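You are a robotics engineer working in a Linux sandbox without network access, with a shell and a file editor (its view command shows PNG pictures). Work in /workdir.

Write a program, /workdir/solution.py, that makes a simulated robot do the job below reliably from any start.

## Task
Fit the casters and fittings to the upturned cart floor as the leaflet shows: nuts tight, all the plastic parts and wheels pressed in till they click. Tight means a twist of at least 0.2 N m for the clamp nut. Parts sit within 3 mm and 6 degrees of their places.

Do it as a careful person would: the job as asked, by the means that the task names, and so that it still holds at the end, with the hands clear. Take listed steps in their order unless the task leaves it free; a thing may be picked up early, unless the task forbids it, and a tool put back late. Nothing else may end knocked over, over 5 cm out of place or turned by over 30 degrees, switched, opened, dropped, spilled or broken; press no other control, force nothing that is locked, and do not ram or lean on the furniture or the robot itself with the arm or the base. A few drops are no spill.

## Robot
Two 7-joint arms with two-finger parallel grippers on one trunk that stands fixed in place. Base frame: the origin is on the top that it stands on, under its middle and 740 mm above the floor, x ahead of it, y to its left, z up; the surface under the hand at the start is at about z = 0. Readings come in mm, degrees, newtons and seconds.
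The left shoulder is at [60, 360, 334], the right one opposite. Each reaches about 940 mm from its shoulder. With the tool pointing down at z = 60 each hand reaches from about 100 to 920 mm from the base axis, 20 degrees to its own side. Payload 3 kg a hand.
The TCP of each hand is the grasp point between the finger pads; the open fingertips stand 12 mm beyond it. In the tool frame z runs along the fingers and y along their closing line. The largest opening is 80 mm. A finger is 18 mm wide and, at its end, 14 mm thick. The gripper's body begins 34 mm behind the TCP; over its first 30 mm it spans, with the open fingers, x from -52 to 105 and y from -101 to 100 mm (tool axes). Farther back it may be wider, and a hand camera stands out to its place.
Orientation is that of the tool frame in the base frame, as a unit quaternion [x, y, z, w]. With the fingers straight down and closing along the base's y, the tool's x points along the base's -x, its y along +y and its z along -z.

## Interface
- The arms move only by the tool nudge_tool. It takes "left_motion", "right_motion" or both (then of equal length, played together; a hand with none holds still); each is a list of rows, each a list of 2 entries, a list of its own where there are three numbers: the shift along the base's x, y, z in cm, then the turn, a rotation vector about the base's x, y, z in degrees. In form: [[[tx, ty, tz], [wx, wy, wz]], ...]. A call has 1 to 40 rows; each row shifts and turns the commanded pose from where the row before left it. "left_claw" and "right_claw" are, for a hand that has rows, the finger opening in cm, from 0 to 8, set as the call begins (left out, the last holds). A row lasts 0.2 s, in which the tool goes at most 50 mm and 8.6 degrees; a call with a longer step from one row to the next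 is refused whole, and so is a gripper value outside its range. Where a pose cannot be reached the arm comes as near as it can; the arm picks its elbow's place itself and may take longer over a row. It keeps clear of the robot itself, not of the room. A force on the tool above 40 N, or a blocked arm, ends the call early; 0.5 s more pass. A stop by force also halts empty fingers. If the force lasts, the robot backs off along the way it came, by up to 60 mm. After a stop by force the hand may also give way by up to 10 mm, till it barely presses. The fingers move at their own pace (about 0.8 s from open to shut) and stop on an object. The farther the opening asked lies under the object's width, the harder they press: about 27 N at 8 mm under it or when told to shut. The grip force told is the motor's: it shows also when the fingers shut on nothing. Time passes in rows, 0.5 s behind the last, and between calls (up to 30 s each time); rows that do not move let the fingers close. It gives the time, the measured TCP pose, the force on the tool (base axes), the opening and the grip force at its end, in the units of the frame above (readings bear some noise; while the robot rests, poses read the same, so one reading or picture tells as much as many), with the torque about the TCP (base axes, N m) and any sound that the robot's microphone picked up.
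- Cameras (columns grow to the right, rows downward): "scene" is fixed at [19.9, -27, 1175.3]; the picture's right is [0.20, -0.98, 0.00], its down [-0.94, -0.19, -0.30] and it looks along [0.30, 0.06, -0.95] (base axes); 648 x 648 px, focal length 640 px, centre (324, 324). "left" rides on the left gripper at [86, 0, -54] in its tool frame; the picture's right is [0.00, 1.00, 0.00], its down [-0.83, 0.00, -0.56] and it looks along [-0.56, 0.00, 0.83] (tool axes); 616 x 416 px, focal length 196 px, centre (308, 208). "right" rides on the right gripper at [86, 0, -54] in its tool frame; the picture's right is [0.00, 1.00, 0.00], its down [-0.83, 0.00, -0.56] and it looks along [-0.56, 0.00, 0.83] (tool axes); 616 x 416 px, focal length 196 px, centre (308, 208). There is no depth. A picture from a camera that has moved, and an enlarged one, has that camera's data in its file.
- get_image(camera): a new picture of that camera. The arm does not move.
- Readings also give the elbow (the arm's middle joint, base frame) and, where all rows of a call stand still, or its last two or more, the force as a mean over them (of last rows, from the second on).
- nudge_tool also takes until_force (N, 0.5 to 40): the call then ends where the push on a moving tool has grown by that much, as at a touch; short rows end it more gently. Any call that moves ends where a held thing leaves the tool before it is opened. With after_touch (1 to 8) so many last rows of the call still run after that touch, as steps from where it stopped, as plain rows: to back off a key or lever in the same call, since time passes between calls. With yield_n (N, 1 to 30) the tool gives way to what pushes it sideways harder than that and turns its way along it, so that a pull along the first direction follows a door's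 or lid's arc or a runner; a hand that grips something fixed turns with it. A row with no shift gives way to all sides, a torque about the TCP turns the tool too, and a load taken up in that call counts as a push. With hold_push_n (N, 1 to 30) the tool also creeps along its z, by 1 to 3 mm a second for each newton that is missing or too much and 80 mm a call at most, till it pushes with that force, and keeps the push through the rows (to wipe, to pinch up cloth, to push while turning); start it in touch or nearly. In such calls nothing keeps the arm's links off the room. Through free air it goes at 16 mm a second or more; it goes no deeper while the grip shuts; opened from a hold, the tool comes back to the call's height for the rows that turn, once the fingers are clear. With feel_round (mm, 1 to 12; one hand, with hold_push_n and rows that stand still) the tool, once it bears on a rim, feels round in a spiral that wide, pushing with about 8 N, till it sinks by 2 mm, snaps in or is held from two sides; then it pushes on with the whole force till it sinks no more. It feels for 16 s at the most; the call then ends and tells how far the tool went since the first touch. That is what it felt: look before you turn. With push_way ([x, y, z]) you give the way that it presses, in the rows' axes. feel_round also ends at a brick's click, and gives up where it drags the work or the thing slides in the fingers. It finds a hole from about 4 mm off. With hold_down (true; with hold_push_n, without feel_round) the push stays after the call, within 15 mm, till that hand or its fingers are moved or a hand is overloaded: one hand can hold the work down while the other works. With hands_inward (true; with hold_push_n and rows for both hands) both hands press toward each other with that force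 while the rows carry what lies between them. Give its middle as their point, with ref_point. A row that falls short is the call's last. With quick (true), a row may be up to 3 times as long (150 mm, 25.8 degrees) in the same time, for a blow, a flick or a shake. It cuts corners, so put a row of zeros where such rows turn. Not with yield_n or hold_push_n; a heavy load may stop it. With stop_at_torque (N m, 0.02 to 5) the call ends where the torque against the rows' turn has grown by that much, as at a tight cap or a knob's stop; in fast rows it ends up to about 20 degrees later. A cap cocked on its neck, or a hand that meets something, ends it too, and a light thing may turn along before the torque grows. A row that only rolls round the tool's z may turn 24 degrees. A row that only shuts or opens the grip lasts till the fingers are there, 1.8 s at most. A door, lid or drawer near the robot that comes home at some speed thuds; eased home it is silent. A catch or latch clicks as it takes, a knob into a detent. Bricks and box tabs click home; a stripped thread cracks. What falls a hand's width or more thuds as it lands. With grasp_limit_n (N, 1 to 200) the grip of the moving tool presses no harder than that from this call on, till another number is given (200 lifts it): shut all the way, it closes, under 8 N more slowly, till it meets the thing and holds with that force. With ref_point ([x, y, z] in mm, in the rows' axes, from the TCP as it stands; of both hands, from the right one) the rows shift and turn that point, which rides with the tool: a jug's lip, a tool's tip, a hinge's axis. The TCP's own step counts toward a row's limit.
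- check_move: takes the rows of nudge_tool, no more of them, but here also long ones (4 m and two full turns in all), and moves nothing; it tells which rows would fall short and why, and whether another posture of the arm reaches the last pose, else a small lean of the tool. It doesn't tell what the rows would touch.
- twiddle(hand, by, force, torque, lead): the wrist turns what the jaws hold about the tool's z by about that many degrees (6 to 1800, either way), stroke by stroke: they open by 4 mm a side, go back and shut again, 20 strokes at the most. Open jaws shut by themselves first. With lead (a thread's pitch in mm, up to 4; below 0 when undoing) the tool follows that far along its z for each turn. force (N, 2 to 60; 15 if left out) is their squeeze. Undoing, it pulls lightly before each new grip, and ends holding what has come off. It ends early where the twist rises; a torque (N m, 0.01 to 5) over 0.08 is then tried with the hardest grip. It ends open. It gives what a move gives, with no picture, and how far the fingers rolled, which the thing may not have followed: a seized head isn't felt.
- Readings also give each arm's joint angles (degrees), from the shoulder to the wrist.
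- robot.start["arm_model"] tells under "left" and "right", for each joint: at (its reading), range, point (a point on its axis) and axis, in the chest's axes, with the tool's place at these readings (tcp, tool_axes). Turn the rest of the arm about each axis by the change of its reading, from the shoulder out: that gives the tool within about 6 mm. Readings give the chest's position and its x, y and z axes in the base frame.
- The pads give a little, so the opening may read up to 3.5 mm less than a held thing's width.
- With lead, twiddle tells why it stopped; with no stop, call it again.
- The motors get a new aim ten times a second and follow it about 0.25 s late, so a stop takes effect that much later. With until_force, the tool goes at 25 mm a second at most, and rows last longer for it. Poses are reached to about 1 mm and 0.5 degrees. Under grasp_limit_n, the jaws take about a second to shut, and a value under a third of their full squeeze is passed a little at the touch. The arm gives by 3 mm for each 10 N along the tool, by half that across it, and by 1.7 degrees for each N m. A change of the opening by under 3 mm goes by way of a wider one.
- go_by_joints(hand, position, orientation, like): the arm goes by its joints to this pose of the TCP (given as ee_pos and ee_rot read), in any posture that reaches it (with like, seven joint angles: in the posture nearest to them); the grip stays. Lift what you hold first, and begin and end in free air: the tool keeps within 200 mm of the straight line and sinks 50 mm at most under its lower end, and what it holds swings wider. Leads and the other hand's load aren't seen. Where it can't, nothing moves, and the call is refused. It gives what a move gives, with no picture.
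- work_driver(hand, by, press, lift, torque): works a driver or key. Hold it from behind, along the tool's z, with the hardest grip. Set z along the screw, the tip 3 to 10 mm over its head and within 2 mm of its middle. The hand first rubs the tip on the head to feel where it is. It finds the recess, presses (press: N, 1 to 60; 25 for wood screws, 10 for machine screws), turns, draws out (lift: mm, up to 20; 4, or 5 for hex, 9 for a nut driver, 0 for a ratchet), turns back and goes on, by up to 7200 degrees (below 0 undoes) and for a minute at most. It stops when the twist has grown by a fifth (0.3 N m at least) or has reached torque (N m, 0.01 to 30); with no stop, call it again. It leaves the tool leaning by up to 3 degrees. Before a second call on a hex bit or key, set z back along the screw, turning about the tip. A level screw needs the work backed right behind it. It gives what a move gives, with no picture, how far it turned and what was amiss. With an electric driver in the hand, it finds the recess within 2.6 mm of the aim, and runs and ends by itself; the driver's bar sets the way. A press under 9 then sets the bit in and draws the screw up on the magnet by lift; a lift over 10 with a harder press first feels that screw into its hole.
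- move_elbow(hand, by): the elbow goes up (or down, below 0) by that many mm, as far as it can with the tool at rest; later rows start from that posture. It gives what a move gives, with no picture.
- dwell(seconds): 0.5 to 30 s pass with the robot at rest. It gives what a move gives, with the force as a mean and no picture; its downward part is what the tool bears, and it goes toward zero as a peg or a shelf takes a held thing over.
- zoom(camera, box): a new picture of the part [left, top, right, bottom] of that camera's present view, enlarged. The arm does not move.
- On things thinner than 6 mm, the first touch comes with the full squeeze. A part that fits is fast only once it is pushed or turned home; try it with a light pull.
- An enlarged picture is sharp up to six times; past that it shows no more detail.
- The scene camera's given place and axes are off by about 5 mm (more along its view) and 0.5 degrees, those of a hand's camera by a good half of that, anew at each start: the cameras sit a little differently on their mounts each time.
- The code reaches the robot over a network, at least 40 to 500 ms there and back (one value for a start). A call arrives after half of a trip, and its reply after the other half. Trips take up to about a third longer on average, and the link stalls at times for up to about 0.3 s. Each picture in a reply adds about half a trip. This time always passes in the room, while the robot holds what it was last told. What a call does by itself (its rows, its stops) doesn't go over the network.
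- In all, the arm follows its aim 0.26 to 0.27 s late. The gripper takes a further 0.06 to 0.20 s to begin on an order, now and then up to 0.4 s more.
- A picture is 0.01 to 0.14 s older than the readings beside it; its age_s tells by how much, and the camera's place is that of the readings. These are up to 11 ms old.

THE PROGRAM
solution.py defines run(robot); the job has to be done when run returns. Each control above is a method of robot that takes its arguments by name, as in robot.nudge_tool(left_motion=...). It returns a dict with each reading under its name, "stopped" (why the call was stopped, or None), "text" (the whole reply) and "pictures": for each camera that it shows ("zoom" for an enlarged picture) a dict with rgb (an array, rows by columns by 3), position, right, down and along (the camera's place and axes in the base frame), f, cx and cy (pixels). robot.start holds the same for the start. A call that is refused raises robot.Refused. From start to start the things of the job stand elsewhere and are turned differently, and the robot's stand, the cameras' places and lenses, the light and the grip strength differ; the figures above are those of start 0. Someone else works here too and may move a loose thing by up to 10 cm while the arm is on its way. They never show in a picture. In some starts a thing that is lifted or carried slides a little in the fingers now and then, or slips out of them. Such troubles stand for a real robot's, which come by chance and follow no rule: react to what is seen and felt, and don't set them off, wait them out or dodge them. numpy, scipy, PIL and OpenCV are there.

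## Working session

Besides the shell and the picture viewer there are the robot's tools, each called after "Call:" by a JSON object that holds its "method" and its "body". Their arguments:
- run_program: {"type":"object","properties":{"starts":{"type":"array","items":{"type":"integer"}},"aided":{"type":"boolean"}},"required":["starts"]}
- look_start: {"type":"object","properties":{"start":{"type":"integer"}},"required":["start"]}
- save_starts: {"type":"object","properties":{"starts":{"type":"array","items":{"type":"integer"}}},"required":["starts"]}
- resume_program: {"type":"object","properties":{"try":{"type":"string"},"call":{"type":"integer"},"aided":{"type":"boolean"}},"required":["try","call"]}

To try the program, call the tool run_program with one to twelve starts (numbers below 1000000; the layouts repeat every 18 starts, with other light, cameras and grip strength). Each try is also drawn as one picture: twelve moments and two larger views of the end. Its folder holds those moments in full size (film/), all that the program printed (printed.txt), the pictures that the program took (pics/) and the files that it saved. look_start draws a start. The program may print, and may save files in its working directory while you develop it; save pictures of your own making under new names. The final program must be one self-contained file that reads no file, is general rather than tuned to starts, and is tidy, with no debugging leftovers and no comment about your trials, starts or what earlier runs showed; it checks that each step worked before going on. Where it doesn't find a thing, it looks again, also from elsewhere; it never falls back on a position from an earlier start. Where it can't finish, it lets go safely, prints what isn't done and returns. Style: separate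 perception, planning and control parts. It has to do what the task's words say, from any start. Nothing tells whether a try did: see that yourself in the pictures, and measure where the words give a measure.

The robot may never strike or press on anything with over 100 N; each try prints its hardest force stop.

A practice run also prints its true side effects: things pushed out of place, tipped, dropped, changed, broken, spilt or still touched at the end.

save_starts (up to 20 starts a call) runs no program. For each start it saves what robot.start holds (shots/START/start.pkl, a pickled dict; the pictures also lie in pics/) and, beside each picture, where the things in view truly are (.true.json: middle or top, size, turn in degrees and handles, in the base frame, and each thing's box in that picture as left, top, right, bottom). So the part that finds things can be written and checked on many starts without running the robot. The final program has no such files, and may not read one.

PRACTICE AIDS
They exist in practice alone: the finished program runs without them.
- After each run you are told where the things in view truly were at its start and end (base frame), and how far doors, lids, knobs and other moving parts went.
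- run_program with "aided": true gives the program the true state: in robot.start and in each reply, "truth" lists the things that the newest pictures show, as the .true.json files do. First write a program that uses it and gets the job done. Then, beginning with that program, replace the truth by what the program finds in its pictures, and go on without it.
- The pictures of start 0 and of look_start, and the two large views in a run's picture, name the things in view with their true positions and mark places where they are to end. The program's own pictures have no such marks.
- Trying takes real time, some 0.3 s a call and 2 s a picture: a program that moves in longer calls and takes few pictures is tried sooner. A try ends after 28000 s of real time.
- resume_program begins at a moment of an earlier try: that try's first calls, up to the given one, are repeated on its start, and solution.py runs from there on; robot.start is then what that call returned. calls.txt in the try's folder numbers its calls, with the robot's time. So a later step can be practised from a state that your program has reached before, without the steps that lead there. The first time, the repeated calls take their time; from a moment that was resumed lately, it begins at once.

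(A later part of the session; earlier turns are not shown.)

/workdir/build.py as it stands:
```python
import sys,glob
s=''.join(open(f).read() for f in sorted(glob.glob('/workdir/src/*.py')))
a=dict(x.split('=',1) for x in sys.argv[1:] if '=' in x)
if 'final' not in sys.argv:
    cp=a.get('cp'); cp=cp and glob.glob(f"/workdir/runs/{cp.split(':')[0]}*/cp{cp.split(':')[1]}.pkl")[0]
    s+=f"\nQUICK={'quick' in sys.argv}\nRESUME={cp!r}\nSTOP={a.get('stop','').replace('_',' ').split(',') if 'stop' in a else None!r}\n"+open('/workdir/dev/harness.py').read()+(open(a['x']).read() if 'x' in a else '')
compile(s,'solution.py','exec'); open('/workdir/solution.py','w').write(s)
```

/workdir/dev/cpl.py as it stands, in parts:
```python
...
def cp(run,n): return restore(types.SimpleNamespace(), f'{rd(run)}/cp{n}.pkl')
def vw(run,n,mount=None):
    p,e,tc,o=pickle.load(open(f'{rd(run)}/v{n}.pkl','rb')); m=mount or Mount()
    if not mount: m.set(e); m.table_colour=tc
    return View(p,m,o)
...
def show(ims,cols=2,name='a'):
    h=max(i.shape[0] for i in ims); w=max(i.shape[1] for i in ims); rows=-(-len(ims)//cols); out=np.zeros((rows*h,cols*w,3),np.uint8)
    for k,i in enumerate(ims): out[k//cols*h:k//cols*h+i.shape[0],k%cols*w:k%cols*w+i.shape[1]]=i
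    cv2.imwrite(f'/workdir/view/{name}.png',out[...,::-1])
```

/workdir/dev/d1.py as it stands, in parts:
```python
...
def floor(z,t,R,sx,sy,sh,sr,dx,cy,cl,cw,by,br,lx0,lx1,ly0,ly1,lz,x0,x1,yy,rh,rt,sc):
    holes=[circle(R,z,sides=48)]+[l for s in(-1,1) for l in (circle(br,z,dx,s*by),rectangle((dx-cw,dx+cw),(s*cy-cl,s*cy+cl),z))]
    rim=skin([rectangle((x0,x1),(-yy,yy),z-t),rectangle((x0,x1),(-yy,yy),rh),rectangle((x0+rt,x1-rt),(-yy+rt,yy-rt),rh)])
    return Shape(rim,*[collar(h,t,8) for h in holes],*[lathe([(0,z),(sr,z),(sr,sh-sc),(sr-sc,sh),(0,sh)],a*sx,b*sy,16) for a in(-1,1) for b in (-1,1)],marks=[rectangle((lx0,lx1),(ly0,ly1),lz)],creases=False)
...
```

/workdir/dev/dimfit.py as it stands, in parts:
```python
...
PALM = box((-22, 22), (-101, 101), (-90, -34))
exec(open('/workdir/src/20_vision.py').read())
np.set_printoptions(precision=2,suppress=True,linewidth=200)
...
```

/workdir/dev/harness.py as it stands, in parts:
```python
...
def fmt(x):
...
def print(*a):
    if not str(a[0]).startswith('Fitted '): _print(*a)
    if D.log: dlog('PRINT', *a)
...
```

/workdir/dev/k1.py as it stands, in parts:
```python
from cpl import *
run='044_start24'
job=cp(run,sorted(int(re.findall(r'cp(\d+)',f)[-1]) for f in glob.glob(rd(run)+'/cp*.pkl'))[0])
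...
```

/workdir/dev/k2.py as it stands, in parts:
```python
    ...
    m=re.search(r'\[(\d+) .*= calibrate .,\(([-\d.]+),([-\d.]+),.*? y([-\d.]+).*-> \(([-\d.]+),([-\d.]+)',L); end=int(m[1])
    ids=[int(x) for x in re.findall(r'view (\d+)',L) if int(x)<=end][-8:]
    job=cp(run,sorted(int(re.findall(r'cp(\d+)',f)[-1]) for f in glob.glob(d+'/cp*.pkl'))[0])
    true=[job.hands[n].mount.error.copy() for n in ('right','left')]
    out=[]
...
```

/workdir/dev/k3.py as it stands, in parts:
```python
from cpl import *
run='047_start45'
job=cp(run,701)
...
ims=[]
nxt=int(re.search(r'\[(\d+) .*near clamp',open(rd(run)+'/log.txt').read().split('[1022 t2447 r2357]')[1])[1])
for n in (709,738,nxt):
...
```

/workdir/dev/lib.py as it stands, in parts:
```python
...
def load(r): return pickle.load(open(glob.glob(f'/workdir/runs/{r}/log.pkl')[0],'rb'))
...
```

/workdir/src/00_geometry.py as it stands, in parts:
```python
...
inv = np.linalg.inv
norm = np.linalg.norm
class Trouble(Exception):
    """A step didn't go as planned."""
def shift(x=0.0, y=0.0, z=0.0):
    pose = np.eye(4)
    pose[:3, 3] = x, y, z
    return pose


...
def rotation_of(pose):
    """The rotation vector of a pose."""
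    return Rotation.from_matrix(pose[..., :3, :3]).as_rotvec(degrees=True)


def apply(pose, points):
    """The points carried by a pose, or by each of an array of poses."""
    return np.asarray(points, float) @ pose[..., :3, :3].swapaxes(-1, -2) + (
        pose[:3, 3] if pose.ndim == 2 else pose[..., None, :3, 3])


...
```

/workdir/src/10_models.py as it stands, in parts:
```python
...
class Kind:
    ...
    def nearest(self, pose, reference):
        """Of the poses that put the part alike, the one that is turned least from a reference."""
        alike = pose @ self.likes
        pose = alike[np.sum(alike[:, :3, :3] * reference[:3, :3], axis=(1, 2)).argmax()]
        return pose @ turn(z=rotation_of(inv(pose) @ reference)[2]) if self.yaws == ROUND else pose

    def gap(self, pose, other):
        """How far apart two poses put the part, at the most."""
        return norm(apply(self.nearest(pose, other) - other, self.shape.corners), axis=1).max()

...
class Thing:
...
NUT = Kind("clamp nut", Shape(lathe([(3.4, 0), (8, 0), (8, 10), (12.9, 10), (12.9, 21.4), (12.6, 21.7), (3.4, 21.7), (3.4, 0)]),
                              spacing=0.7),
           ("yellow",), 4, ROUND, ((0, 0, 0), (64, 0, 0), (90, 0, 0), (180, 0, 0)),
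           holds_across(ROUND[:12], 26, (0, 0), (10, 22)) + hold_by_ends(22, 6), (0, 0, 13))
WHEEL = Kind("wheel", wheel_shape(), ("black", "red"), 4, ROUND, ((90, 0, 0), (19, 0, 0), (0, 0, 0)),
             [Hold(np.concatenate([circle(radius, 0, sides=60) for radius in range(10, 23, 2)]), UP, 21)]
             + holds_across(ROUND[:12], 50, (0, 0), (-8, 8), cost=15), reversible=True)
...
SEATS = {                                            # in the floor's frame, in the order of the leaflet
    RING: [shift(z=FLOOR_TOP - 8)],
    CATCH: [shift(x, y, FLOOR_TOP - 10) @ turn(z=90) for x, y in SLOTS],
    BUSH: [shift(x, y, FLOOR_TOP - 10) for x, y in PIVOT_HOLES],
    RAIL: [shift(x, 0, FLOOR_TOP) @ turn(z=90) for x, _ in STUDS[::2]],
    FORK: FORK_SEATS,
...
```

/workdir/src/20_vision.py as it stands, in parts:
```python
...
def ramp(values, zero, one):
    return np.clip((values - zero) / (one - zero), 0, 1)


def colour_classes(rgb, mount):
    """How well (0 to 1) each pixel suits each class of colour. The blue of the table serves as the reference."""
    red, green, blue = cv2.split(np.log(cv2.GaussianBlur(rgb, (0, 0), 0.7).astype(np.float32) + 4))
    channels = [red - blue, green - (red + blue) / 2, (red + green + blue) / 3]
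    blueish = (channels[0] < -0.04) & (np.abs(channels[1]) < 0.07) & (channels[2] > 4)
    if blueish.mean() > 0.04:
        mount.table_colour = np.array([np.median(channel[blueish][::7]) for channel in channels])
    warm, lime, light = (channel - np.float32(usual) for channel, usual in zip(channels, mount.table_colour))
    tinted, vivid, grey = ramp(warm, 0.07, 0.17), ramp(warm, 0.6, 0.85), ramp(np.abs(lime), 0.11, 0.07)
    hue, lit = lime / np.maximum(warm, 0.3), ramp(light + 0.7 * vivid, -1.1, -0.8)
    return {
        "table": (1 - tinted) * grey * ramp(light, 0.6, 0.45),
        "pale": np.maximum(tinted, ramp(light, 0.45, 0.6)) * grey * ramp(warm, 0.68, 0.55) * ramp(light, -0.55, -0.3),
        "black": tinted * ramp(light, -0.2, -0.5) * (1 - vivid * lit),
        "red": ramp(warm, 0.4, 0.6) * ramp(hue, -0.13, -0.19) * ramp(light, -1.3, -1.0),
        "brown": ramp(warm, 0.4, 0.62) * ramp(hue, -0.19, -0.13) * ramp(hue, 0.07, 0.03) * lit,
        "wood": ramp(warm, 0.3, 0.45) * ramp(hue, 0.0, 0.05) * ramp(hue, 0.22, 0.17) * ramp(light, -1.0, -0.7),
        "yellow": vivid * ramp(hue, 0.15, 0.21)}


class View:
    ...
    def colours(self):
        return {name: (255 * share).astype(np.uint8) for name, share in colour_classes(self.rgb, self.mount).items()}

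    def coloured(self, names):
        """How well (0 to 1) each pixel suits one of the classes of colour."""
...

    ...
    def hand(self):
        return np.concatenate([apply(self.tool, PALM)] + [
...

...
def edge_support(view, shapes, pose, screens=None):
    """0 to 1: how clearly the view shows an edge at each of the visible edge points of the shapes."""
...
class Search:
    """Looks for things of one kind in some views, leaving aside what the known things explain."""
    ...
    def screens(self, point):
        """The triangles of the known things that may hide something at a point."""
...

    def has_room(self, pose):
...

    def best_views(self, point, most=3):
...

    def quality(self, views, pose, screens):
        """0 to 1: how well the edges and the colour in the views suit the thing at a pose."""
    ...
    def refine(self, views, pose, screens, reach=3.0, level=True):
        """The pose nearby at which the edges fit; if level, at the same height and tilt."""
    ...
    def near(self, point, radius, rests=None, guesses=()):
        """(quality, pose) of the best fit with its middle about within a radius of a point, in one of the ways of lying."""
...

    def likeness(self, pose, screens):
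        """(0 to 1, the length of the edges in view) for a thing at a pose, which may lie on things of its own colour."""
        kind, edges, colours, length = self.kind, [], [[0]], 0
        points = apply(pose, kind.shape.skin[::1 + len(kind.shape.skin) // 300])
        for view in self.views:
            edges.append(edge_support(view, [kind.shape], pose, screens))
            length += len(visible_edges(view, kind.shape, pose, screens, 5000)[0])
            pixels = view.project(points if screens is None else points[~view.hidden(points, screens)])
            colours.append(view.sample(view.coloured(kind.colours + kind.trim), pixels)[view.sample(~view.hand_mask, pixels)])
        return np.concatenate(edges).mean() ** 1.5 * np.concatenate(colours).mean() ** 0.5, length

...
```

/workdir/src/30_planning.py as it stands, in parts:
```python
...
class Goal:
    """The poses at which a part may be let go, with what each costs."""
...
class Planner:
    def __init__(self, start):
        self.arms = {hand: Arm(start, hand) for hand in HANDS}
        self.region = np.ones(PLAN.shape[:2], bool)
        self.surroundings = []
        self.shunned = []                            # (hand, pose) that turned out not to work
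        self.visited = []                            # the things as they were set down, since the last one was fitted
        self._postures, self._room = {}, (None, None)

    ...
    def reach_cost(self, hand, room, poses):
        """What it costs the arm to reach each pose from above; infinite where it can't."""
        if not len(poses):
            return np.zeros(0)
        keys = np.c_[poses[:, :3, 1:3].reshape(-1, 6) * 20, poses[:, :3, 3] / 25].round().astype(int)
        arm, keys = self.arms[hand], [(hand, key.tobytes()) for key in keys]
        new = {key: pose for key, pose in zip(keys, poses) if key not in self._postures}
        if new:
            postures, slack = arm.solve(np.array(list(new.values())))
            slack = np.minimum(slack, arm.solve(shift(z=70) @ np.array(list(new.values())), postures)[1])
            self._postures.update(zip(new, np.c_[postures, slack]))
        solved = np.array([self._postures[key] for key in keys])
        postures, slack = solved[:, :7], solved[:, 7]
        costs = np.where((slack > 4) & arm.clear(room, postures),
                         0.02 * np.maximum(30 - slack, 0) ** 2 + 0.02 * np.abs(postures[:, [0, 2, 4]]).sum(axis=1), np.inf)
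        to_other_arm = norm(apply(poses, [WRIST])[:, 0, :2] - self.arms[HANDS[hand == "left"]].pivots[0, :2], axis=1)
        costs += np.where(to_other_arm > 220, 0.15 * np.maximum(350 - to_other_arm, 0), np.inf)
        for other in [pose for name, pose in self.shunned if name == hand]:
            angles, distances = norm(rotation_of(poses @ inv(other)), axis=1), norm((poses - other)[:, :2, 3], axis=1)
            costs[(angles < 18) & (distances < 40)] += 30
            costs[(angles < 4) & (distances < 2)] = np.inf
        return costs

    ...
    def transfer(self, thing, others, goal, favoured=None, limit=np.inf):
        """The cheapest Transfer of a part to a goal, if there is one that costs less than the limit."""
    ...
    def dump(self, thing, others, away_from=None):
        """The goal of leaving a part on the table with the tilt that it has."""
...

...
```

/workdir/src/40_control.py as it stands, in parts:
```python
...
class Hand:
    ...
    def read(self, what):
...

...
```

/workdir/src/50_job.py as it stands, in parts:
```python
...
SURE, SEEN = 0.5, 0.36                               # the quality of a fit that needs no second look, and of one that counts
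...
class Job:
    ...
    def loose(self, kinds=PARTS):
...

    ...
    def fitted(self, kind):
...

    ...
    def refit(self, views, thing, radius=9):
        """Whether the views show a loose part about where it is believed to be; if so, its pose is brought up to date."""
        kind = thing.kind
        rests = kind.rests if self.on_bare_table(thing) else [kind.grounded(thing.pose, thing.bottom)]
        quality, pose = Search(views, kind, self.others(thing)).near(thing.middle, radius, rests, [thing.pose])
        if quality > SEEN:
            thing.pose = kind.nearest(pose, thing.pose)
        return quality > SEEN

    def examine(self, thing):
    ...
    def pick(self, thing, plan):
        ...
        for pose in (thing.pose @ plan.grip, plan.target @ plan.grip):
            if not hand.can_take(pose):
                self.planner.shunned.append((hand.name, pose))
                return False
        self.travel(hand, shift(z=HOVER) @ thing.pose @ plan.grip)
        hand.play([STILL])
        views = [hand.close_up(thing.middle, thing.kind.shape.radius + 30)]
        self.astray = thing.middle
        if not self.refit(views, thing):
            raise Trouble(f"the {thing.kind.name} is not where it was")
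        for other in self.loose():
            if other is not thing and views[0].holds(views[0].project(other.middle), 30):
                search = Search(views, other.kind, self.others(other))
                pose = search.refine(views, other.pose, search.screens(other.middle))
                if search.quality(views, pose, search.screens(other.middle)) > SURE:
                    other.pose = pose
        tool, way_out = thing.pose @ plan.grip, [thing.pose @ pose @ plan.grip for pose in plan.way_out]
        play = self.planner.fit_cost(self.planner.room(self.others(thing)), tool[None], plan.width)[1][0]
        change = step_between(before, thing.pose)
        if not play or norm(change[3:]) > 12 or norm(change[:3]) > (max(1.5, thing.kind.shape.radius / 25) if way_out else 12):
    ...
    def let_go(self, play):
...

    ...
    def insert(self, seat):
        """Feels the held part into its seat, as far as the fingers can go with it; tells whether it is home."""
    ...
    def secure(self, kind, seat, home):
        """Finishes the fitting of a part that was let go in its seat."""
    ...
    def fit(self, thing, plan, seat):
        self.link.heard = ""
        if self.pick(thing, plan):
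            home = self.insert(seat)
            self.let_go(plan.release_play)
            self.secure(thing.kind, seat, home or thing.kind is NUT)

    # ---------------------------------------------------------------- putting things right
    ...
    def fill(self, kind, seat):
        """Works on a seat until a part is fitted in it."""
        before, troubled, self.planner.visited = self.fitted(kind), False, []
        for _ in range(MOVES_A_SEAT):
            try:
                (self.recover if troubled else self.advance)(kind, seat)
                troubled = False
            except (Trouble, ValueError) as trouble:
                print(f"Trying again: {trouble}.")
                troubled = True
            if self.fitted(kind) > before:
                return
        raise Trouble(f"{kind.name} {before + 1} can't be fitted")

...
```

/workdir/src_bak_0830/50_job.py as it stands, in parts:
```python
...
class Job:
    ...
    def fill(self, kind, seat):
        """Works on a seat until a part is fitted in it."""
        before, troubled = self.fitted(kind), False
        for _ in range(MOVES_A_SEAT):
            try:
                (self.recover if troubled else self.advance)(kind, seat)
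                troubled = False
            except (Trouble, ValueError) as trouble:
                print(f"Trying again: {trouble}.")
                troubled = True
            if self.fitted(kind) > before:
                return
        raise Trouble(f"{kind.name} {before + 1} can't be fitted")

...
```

View /workdir/view/a.png

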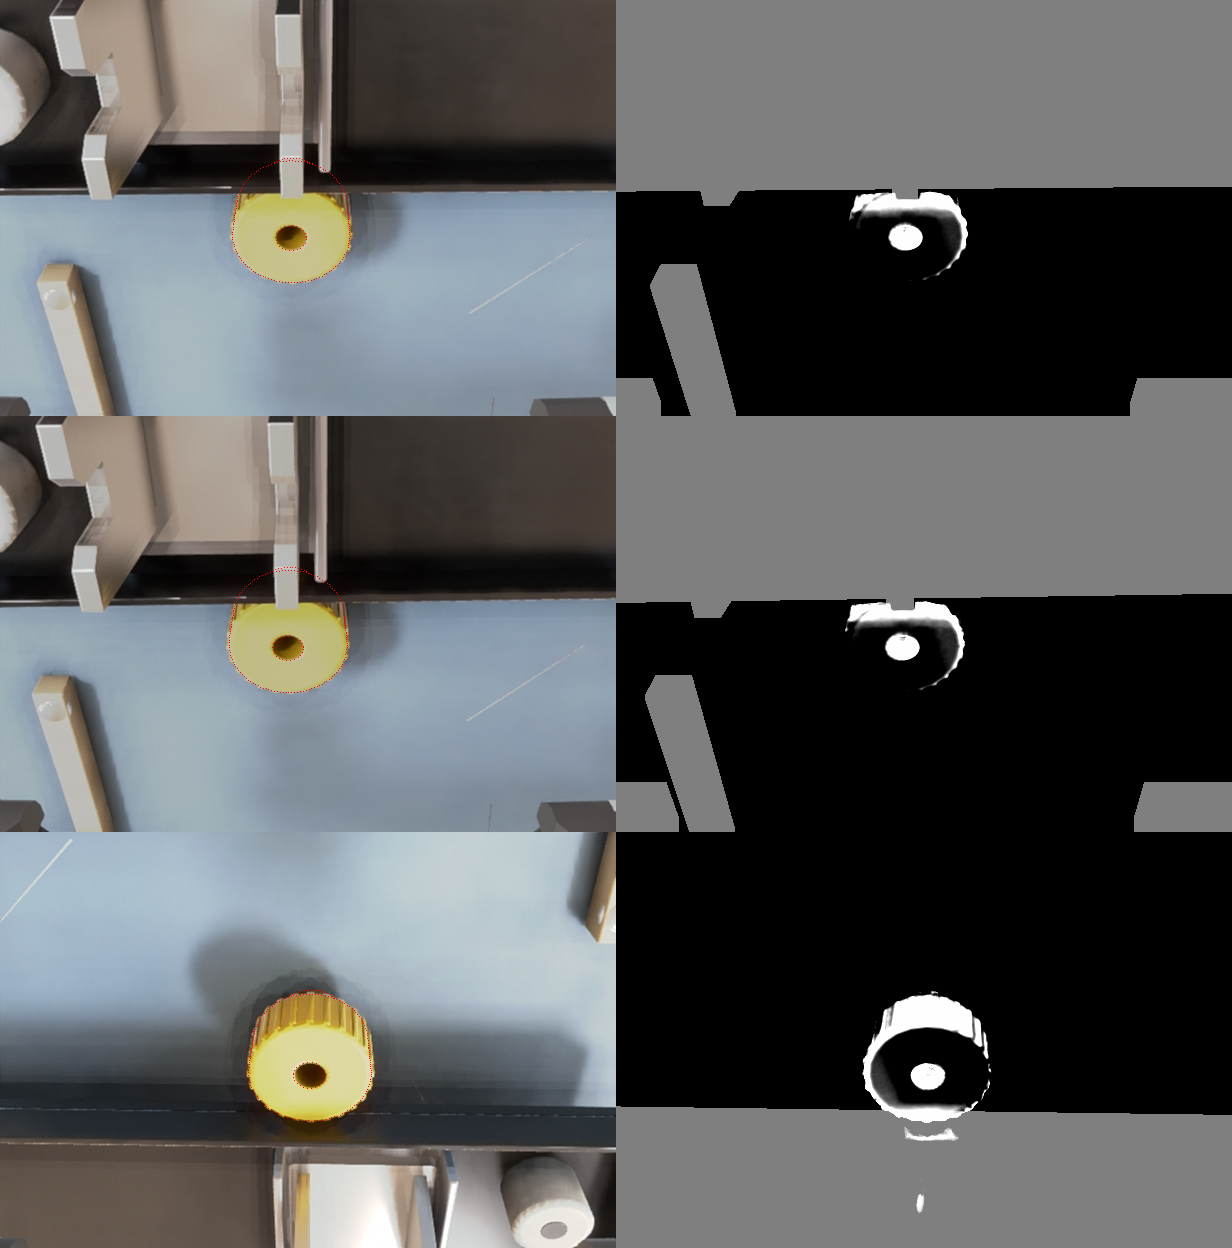

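```bash
cd /workdir/dev; export OMP_NUM_THREADS=1 OPENBLAS_NUM_THREADS=1; cat > k4.py <<'E'
from cpl import *
def dlog(*a): pass
part=int(sys.argv[1]); rng=np.random.default_rng(part); out=[]
for d in sorted(glob.glob('/workdir/runs/04[247]*'))[part::2]:
    run=d.split('/')[-1]
    if run=='044_start24': continue
    L=open(d+'/log.txt').read(); seen=0
    for blk in re.split(r'(?=\[\d+ t\d+ r\d+\] CP )',L)[1:]:
        n=int(re.match(r'\[(\d+)',blk)[1]); m=re.search(r'> (?:fit|set_aside) ([a-z ]+)@\[([^\]]*)\]',blk); k=re.search(r'view (\d+)\n[^\n]*= near',blk)
        if not m or not k: continue
        if run=='047_start45' and n>740 and n not in (1022,963): continue
        job=cp(run,n); mid=np.array(m[2].split(),float); th=min(job.loose(),key=lambda t:norm(t.middle-mid)); v=vw(run,int(k[1])); kind=th.kind
        others=job.others(th); s=Search([v],kind,others); row=[]
        for neg in (0,1):
            t=th
            if neg:
                a=rng.uniform(0,7); t=Thing(kind,shift(*(rng.uniform(14,45)*np.array([np.cos(a),np.sin(a)])))@th.pose)
                if not s.has_room(t.pose): row+=[0,0,99]; continue
            sc=s.screens(t.middle); p=s.refine([v],t.pose,sc)
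            row+=[s.quality([v],p,sc),edge_support(v,[kind.shape],p,sc).mean(),kind.gap(p,t.pose)]
        out.append((run,int(k[1]),kind.name,*row))
pickle.dump(out,open(f'/tmp/k4_{part}.pkl','wb'))
E
time (python k4.py 0 > /tmp/k20.txt 2>&1 & python k4.py 1 > /tmp/k21.txt 2>&1; wait); cat /tmp/k20.txt /tmp/k21.txt | tail; cat > k5.py <<'E'
import pickle,numpy as np
o=sum((pickle.load(open(f'/tmp/k4_{i}.pkl','rb')) for i in (0,1)),[])
np.set_printoptions(precision=2,suppress=True,linewidth=200)
for k in sorted({r[2] for r in o}):
    a=np.array([r[3:] for r in o if r[2]==k])
    print(k,len(a),'\n  q',np.sort(a[:,0])[:8],'med',np.median(a[:,0]).round(2),'\n  edges',np.sort(a[:,1])[:8],'med',np.median(a[:,1]).round(2),'gap',np.sort(a[:,2])[-5:],'\n  neg edges',np.sort(a[:,4])[-5:],'neg q',np.sort(a[:,3])[-4:])
for r in o:
    if r[3]<0.45: print(r[:3],np.array(r[3:6]))
E
python k5.py
```

```text
axle rail 38 
  q [0.5  0.51 0.62 0.63 0.64 0.66 0.66 0.66] med 0.73 
  edges [0.59 0.59 0.67 0.68 0.7  0.7  0.7  0.7 ] med 0.77 gap [1.83 1.84 2.07 2.36 2.54] 
  neg edges [0.4  0.43 0.43 0.45 0.5 ] neg q [0.29 0.33 0.34 0.36]
caster fork 75 
  q [0.53 0.54 0.54 0.55 0.56 0.57 0.58 0.58] med 0.66 
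  edges [0.55 0.56 0.56 0.57 0.58 0.59 0.59 0.59] med 0.68 gap [1.6  1.66 1.95 2.51 2.53] 
  neg edges [0.23 0.24 0.29 0.32 0.36] neg q [0.13 0.14 0.21 0.31]
clamp nut 71 
  q [0.2  0.2  0.34 0.48 0.52 0.69 0.71 0.71] med 0.78 
  edges [0.71 0.72 0.74 0.77 0.77 0.77 0.77 0.78] med 0.8 gap [1.12 1.19 1.19 1.23 1.29] 
  neg edges [0.16 0.16 0.16 0.21 0.28] neg q [0.04 0.04 0.05 0.05]
door catch 93 
  q [0.   0.33 0.34 0.36 0.37 0.37 0.39 0.4 ] med 0.7 
  edges [0.03 0.44 0.44 0.44 0.45 0.46 0.5  0.54] med 0.75 gap [1.95 2.   2.35 2.78 3.05] 
  neg edges [0.25 0.3  0.31 0.32 0.37] neg q [0.09 0.1  0.11 0.12]
pivot bush 49 
  q [0.15 0.19 0.53 0.57 0.62 0.62 0.65 0.65] med 0.81 
  edges [0.25 0.31 0.55 0.63 0.69 0.7  0.71 0.72] med 0.86 gap [1.21 1.22 1.26 1.51 1.63] 
  neg edges [0.13 0.13 0.16 0.16 0.22] neg q [0.02 0.03 0.06 0.07]
ring 17 
  q [0.7  0.72 0.73 0.74 0.75 0.75 0.75 0.75] med 0.76 
  edges [0.73 0.74 0.76 0.76 0.76 0.76 0.77 0.78] med 0.78 gap [0.8  0.83 0.93 0.99 1.29] 
  neg edges [0.22 0.23 0.24 0.26 0.29] neg q [0.09 0.09 0.1  0.1 ]
wheel 77 
  q [0.   0.37 0.61 0.65 0.68 0.69 0.7  0.7 ] med 0.74 
  edges [0.09 0.71 0.73 0.75 0.75 0.76 0.77 0.77] med 0.81 gap [1.96 2.   2.58 3.16 3.45] 
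  neg edges [0.28 0.29 0.3  0.31 0.32] neg q [0.06 0.07 0.13 0.13]
('042_start31', 181, 'door catch') [0.33 0.46 1.21]
('042_start31', 188, 'door catch') [0.37 0.44 0.37]
('042_start31', 195, 'door catch') [0.4  0.55 0.59]
('042_start31', 202, 'door catch') [0.34 0.44 0.5 ]
('042_start31', 209, 'door catch') [0.39 0.54 0.62]
('042_start31', 216, 'door catch') [0.36 0.45 0.32]
('042_start31', 223, 'door catch') [0.41 0.54 0.45]
('042_start31', 230, 'door catch') [0.37 0.44 0.45]
('042_start33', 175, 'door catch') [0.41 0.5  1.63]
('042_start35', 191, 'door catch') [0.   0.03 0.01]
('047_start45', 60, 'wheel') [0.37 0.71 0.93]
('047_start45', 265, 'pivot bush') [0.15 0.25 1.63]
('047_start45', 279, 'pivot bush') [0.19 0.31 0.53]
('047_start45', 709, 'clamp nut') [0.2  0.71 1.23]
('047_start45', 738, 'clamp nut') [0.2  0.72 0.23]
('047_start45', 1031, 'clamp nut') [0.34 0.85 0.21]
('047_start38', 617, 'wheel') [0.   0.09 0.34]
real	0m25.513s
user	0m45.540s
sys	0m1.883s
```

```bash
cd /workdir; python - <<'E'
def rep(p,pairs):
    s=open(p).read()
    for a,b in pairs:
        assert s.count(a)==1,(p,a); s=s.replace(a,b)
    open(p,'w').write(s)
rep('src/20_vision.py',[
('''        "yellow": vivid * ramp(hue, 0.15, 0.21)}''','''        "yellow": np.maximum(vivid * ramp(hue, 0.15, 0.21), washed_out)}'''),
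('''ramp(light + 0.7 * vivid, -1.1, -0.8)
    return {''','''ramp(light + 0.7 * vivid, -1.1, -0.8)
    washed_out = ramp(warm, 0.32, 0.45) * ramp(hue, 0.2, 0.25) * ramp(hue, 0.5, 0.42) * ramp(light, -0.3, -0.1)
    return {'''),
('''    def likeness(self, pose, screens):''','''    def by_edges(self, pose):
        """The pose close by at which the edges alone show the thing beyond doubt, or None. Glare can hide its colour."""
        middle = apply(pose, self.kind.shape.middle)
        views, screens = self.best_views(middle), self.screens(middle)
        if not views:
            return None
        pose = self.refine(views, pose, screens)
        return pose if np.mean([edge_support(view, [self.kind.shape], pose, screens).mean() for view in views]) > 0.6 else None

    def likeness(self, pose, screens):''')])
rep('src/50_job.py',[
('''        quality, pose = Search(views, kind, self.others(thing)).near(thing.middle, radius, rests, [thing.pose])
        if quality > SEEN:
            thing.pose = kind.nearest(pose, thing.pose)
        return quality > SEEN
''','''        search = Search(views, kind, self.others(thing))
        quality, pose = search.near(thing.middle, radius, rests, [thing.pose])
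        if quality <= SEEN:
            pose = search.by_edges(thing.pose)
        if pose is not None:
            thing.pose = kind.nearest(pose, thing.pose)
        return pose is not None
'''),
('''        if not self.refit(views, thing):
            raise Trouble(f"the {thing.kind.name} is not where it was")
''','''        if not self.refit(views, thing):
            self.planner.shunned.append((hand.name, thing.pose @ plan.grip))
            raise Trouble(f"the {thing.kind.name} doesn't show where it was")
''')])
E
cd dev; export OMP_NUM_THREADS=1 OPENBLAS_NUM_THREADS=1; (python k4.py 0 > /tmp/k20.txt 2>&1 & python k4.py 1 > /tmp/k21.txt 2>&1; wait); cat /tmp/k20.txt /tmp/k21.txt | tail;  python k5.py | grep -A3 "^clamp"; cat > k6.py <<'E'
from cpl import *
ims=[]
for run,n in (('047_start45',60),('047_start45',709),('047_start45',4),('047_start44',10),('047_start43',10),('046_start41',0)):
    if not n: continue
    v=vw(run,n); ims+=[v.rgb,np.dstack([v.colours['yellow']]*3) if n!=60 else np.dstack([(255*v.coloured(WHEEL.colours)).astype(np.uint8)]*3)]
show([cv2.resize(i,(462,312)) for i in ims],4)
E
python k6.py
```

```text
clamp nut 71 
  q [0.52 0.66 0.66 0.7  0.72 0.73 0.73 0.73] med 0.78 
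  edges [0.71 0.72 0.74 0.77 0.77 0.77 0.77 0.78] med 0.8 gap [1.12 1.19 1.19 1.23 1.29] 
  neg edges [0.16 0.16 0.16 0.21 0.28] neg q [0.04 0.05 0.05 0.06]
```

View /workdir/view/a.png

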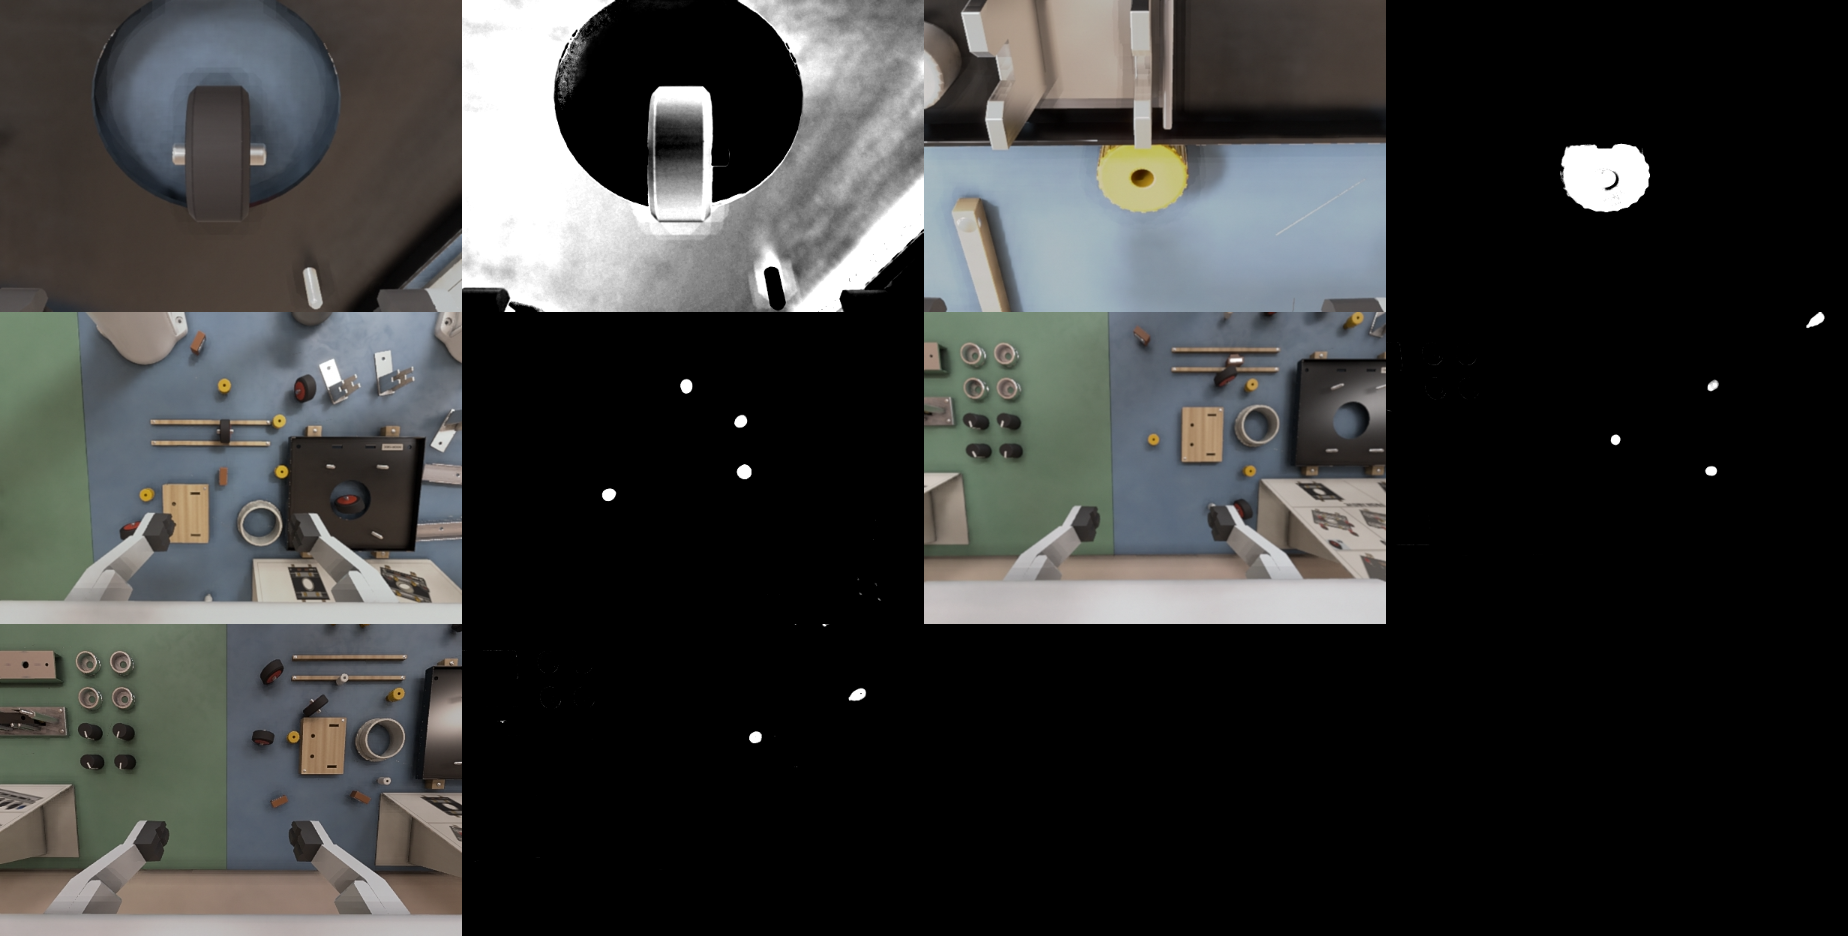

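```bash
cd /workdir; python - <<'E'
def rep(p,pairs):
    s=open(p).read()
    for a,b in pairs:
        assert s.count(a)==1,(p,a); s=s.replace(a,b)
    open(p,'w').write(s)
rep('src/30_planning.py',[
('''        self.shunned = []                            # (hand, pose) that turned out not to work
''','''        self.shunned = []                            # (hand, pose) that turned out not to work
        self.unlucky = []                            # (hand, pose) at which something went wrong, maybe by chance
'''),
('''        for other in [pose for name, pose in self.shunned if name == hand]:
            angles, distances = norm(rotation_of(poses @ inv(other)), axis=1), norm((poses - other)[:, :2, 3], axis=1)
            costs[(angles < 18) & (distances < 40)] += 30
            costs[(angles < 4) & (distances < 2)] = np.inf
''','''        for marked, near, there in ((self.shunned, 30, np.inf), (self.unlucky, 6, 0)):
            for other in [pose for name, pose in marked if name == hand]:
                angles, distances = norm(rotation_of(poses @ inv(other)), axis=1), norm((poses - other)[:, :2, 3], axis=1)
                costs[(angles < 18) & (distances < 40)] += near
                costs[(angles < 4) & (distances < 2)] += there
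''')])
rep('src/50_job.py',[
('''            home = self.insert(seat)
            self.let_go(plan.release_play)
            self.secure(thing.kind, seat, home or thing.kind is NUT)
''','''            self.planner.unlucky.append((plan.hand, plan.target @ plan.grip))    # until it has worked
            home = self.insert(seat)
            self.let_go(plan.release_play)
            self.secure(thing.kind, seat, home or thing.kind is NUT)
            self.planner.unlucky.pop()
'''),
('''        before, troubled, self.planner.visited = self.fitted(kind), False, []
''','''        before, troubled = self.fitted(kind), False
        self.planner.visited, self.planner.unlucky = [], []
''')])
s=open('src/50_job.py').read()
s=s.replace('''            self.planner.unlucky.pop()
''','').replace('''plan.target @ plan.grip))    # until it has worked
''','''plan.target @ plan.grip))    # counts only if the seat stays empty
''')
open('src/50_job.py','w').write(s)
E
cd dev; export OMP_NUM_THREADS=1 OPENBLAS_NUM_THREADS=1; cat > k7.py <<'E'
from cpl import *
job=cp('047_start45',701); th=[t for t in job.loose([NUT]) if abs(t.middle[0]-364)<5][0]
v=vw('047_start45',709); print(job.refit([v],th), fmt(th), fmt(Search([v],NUT,job.others(th)).by_edges(th.pose)))
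th.pose=shift(0,-30)@th.pose; print(job.refit([v],th))
job=cp('047_start45',701); th=[t for t in job.loose([NUT]) if abs(t.middle[0]-364)<5][0]
seat=job.floor@SEATS[NUT][1]; goal=Goal(np.array([shift(z=7)@seat@l for l in NUT.likes]),np.zeros(24),56,True)
for i in range(4):
    p=job.planner.transfer(th,job.others(th),goal,'left'); print(fmt(p)); job.planner.unlucky.append((p.hand,p.target@p.grip))
E
python k7.py; cd ..; python build.py
```

```text
= near clamp nut q0.66 clamp nut@[363.9 -60.5  10.8]L0 was [363.5 -59.4  10.8]
True clamp nut@[363.9 -60.5  10.8]L0 (364.0,-60.5,0.0 y0.2 p180.0)
= near clamp nut q0.04 clamp nut@[365.1 -81.6  12. ]L1 was [363.9 -90.5  10.8]
False
<left c4 w26 p6.0,6.0 o0 to(503.8,37.2,47.9 y-60.6 p0.0)>
<left c4 w26 p6.0,6.0 o0 to(501.8,36.7,47.9 y-90.6 p0.0)>
<left c4 w26 p6.0,6.0 o0 to(504.7,43.5,47.9 y44.4 p0.0)>
<left c4 w26 p6.0,6.0 o0 to(499.8,37.3,47.9 y-120.6 p0.0)>
```

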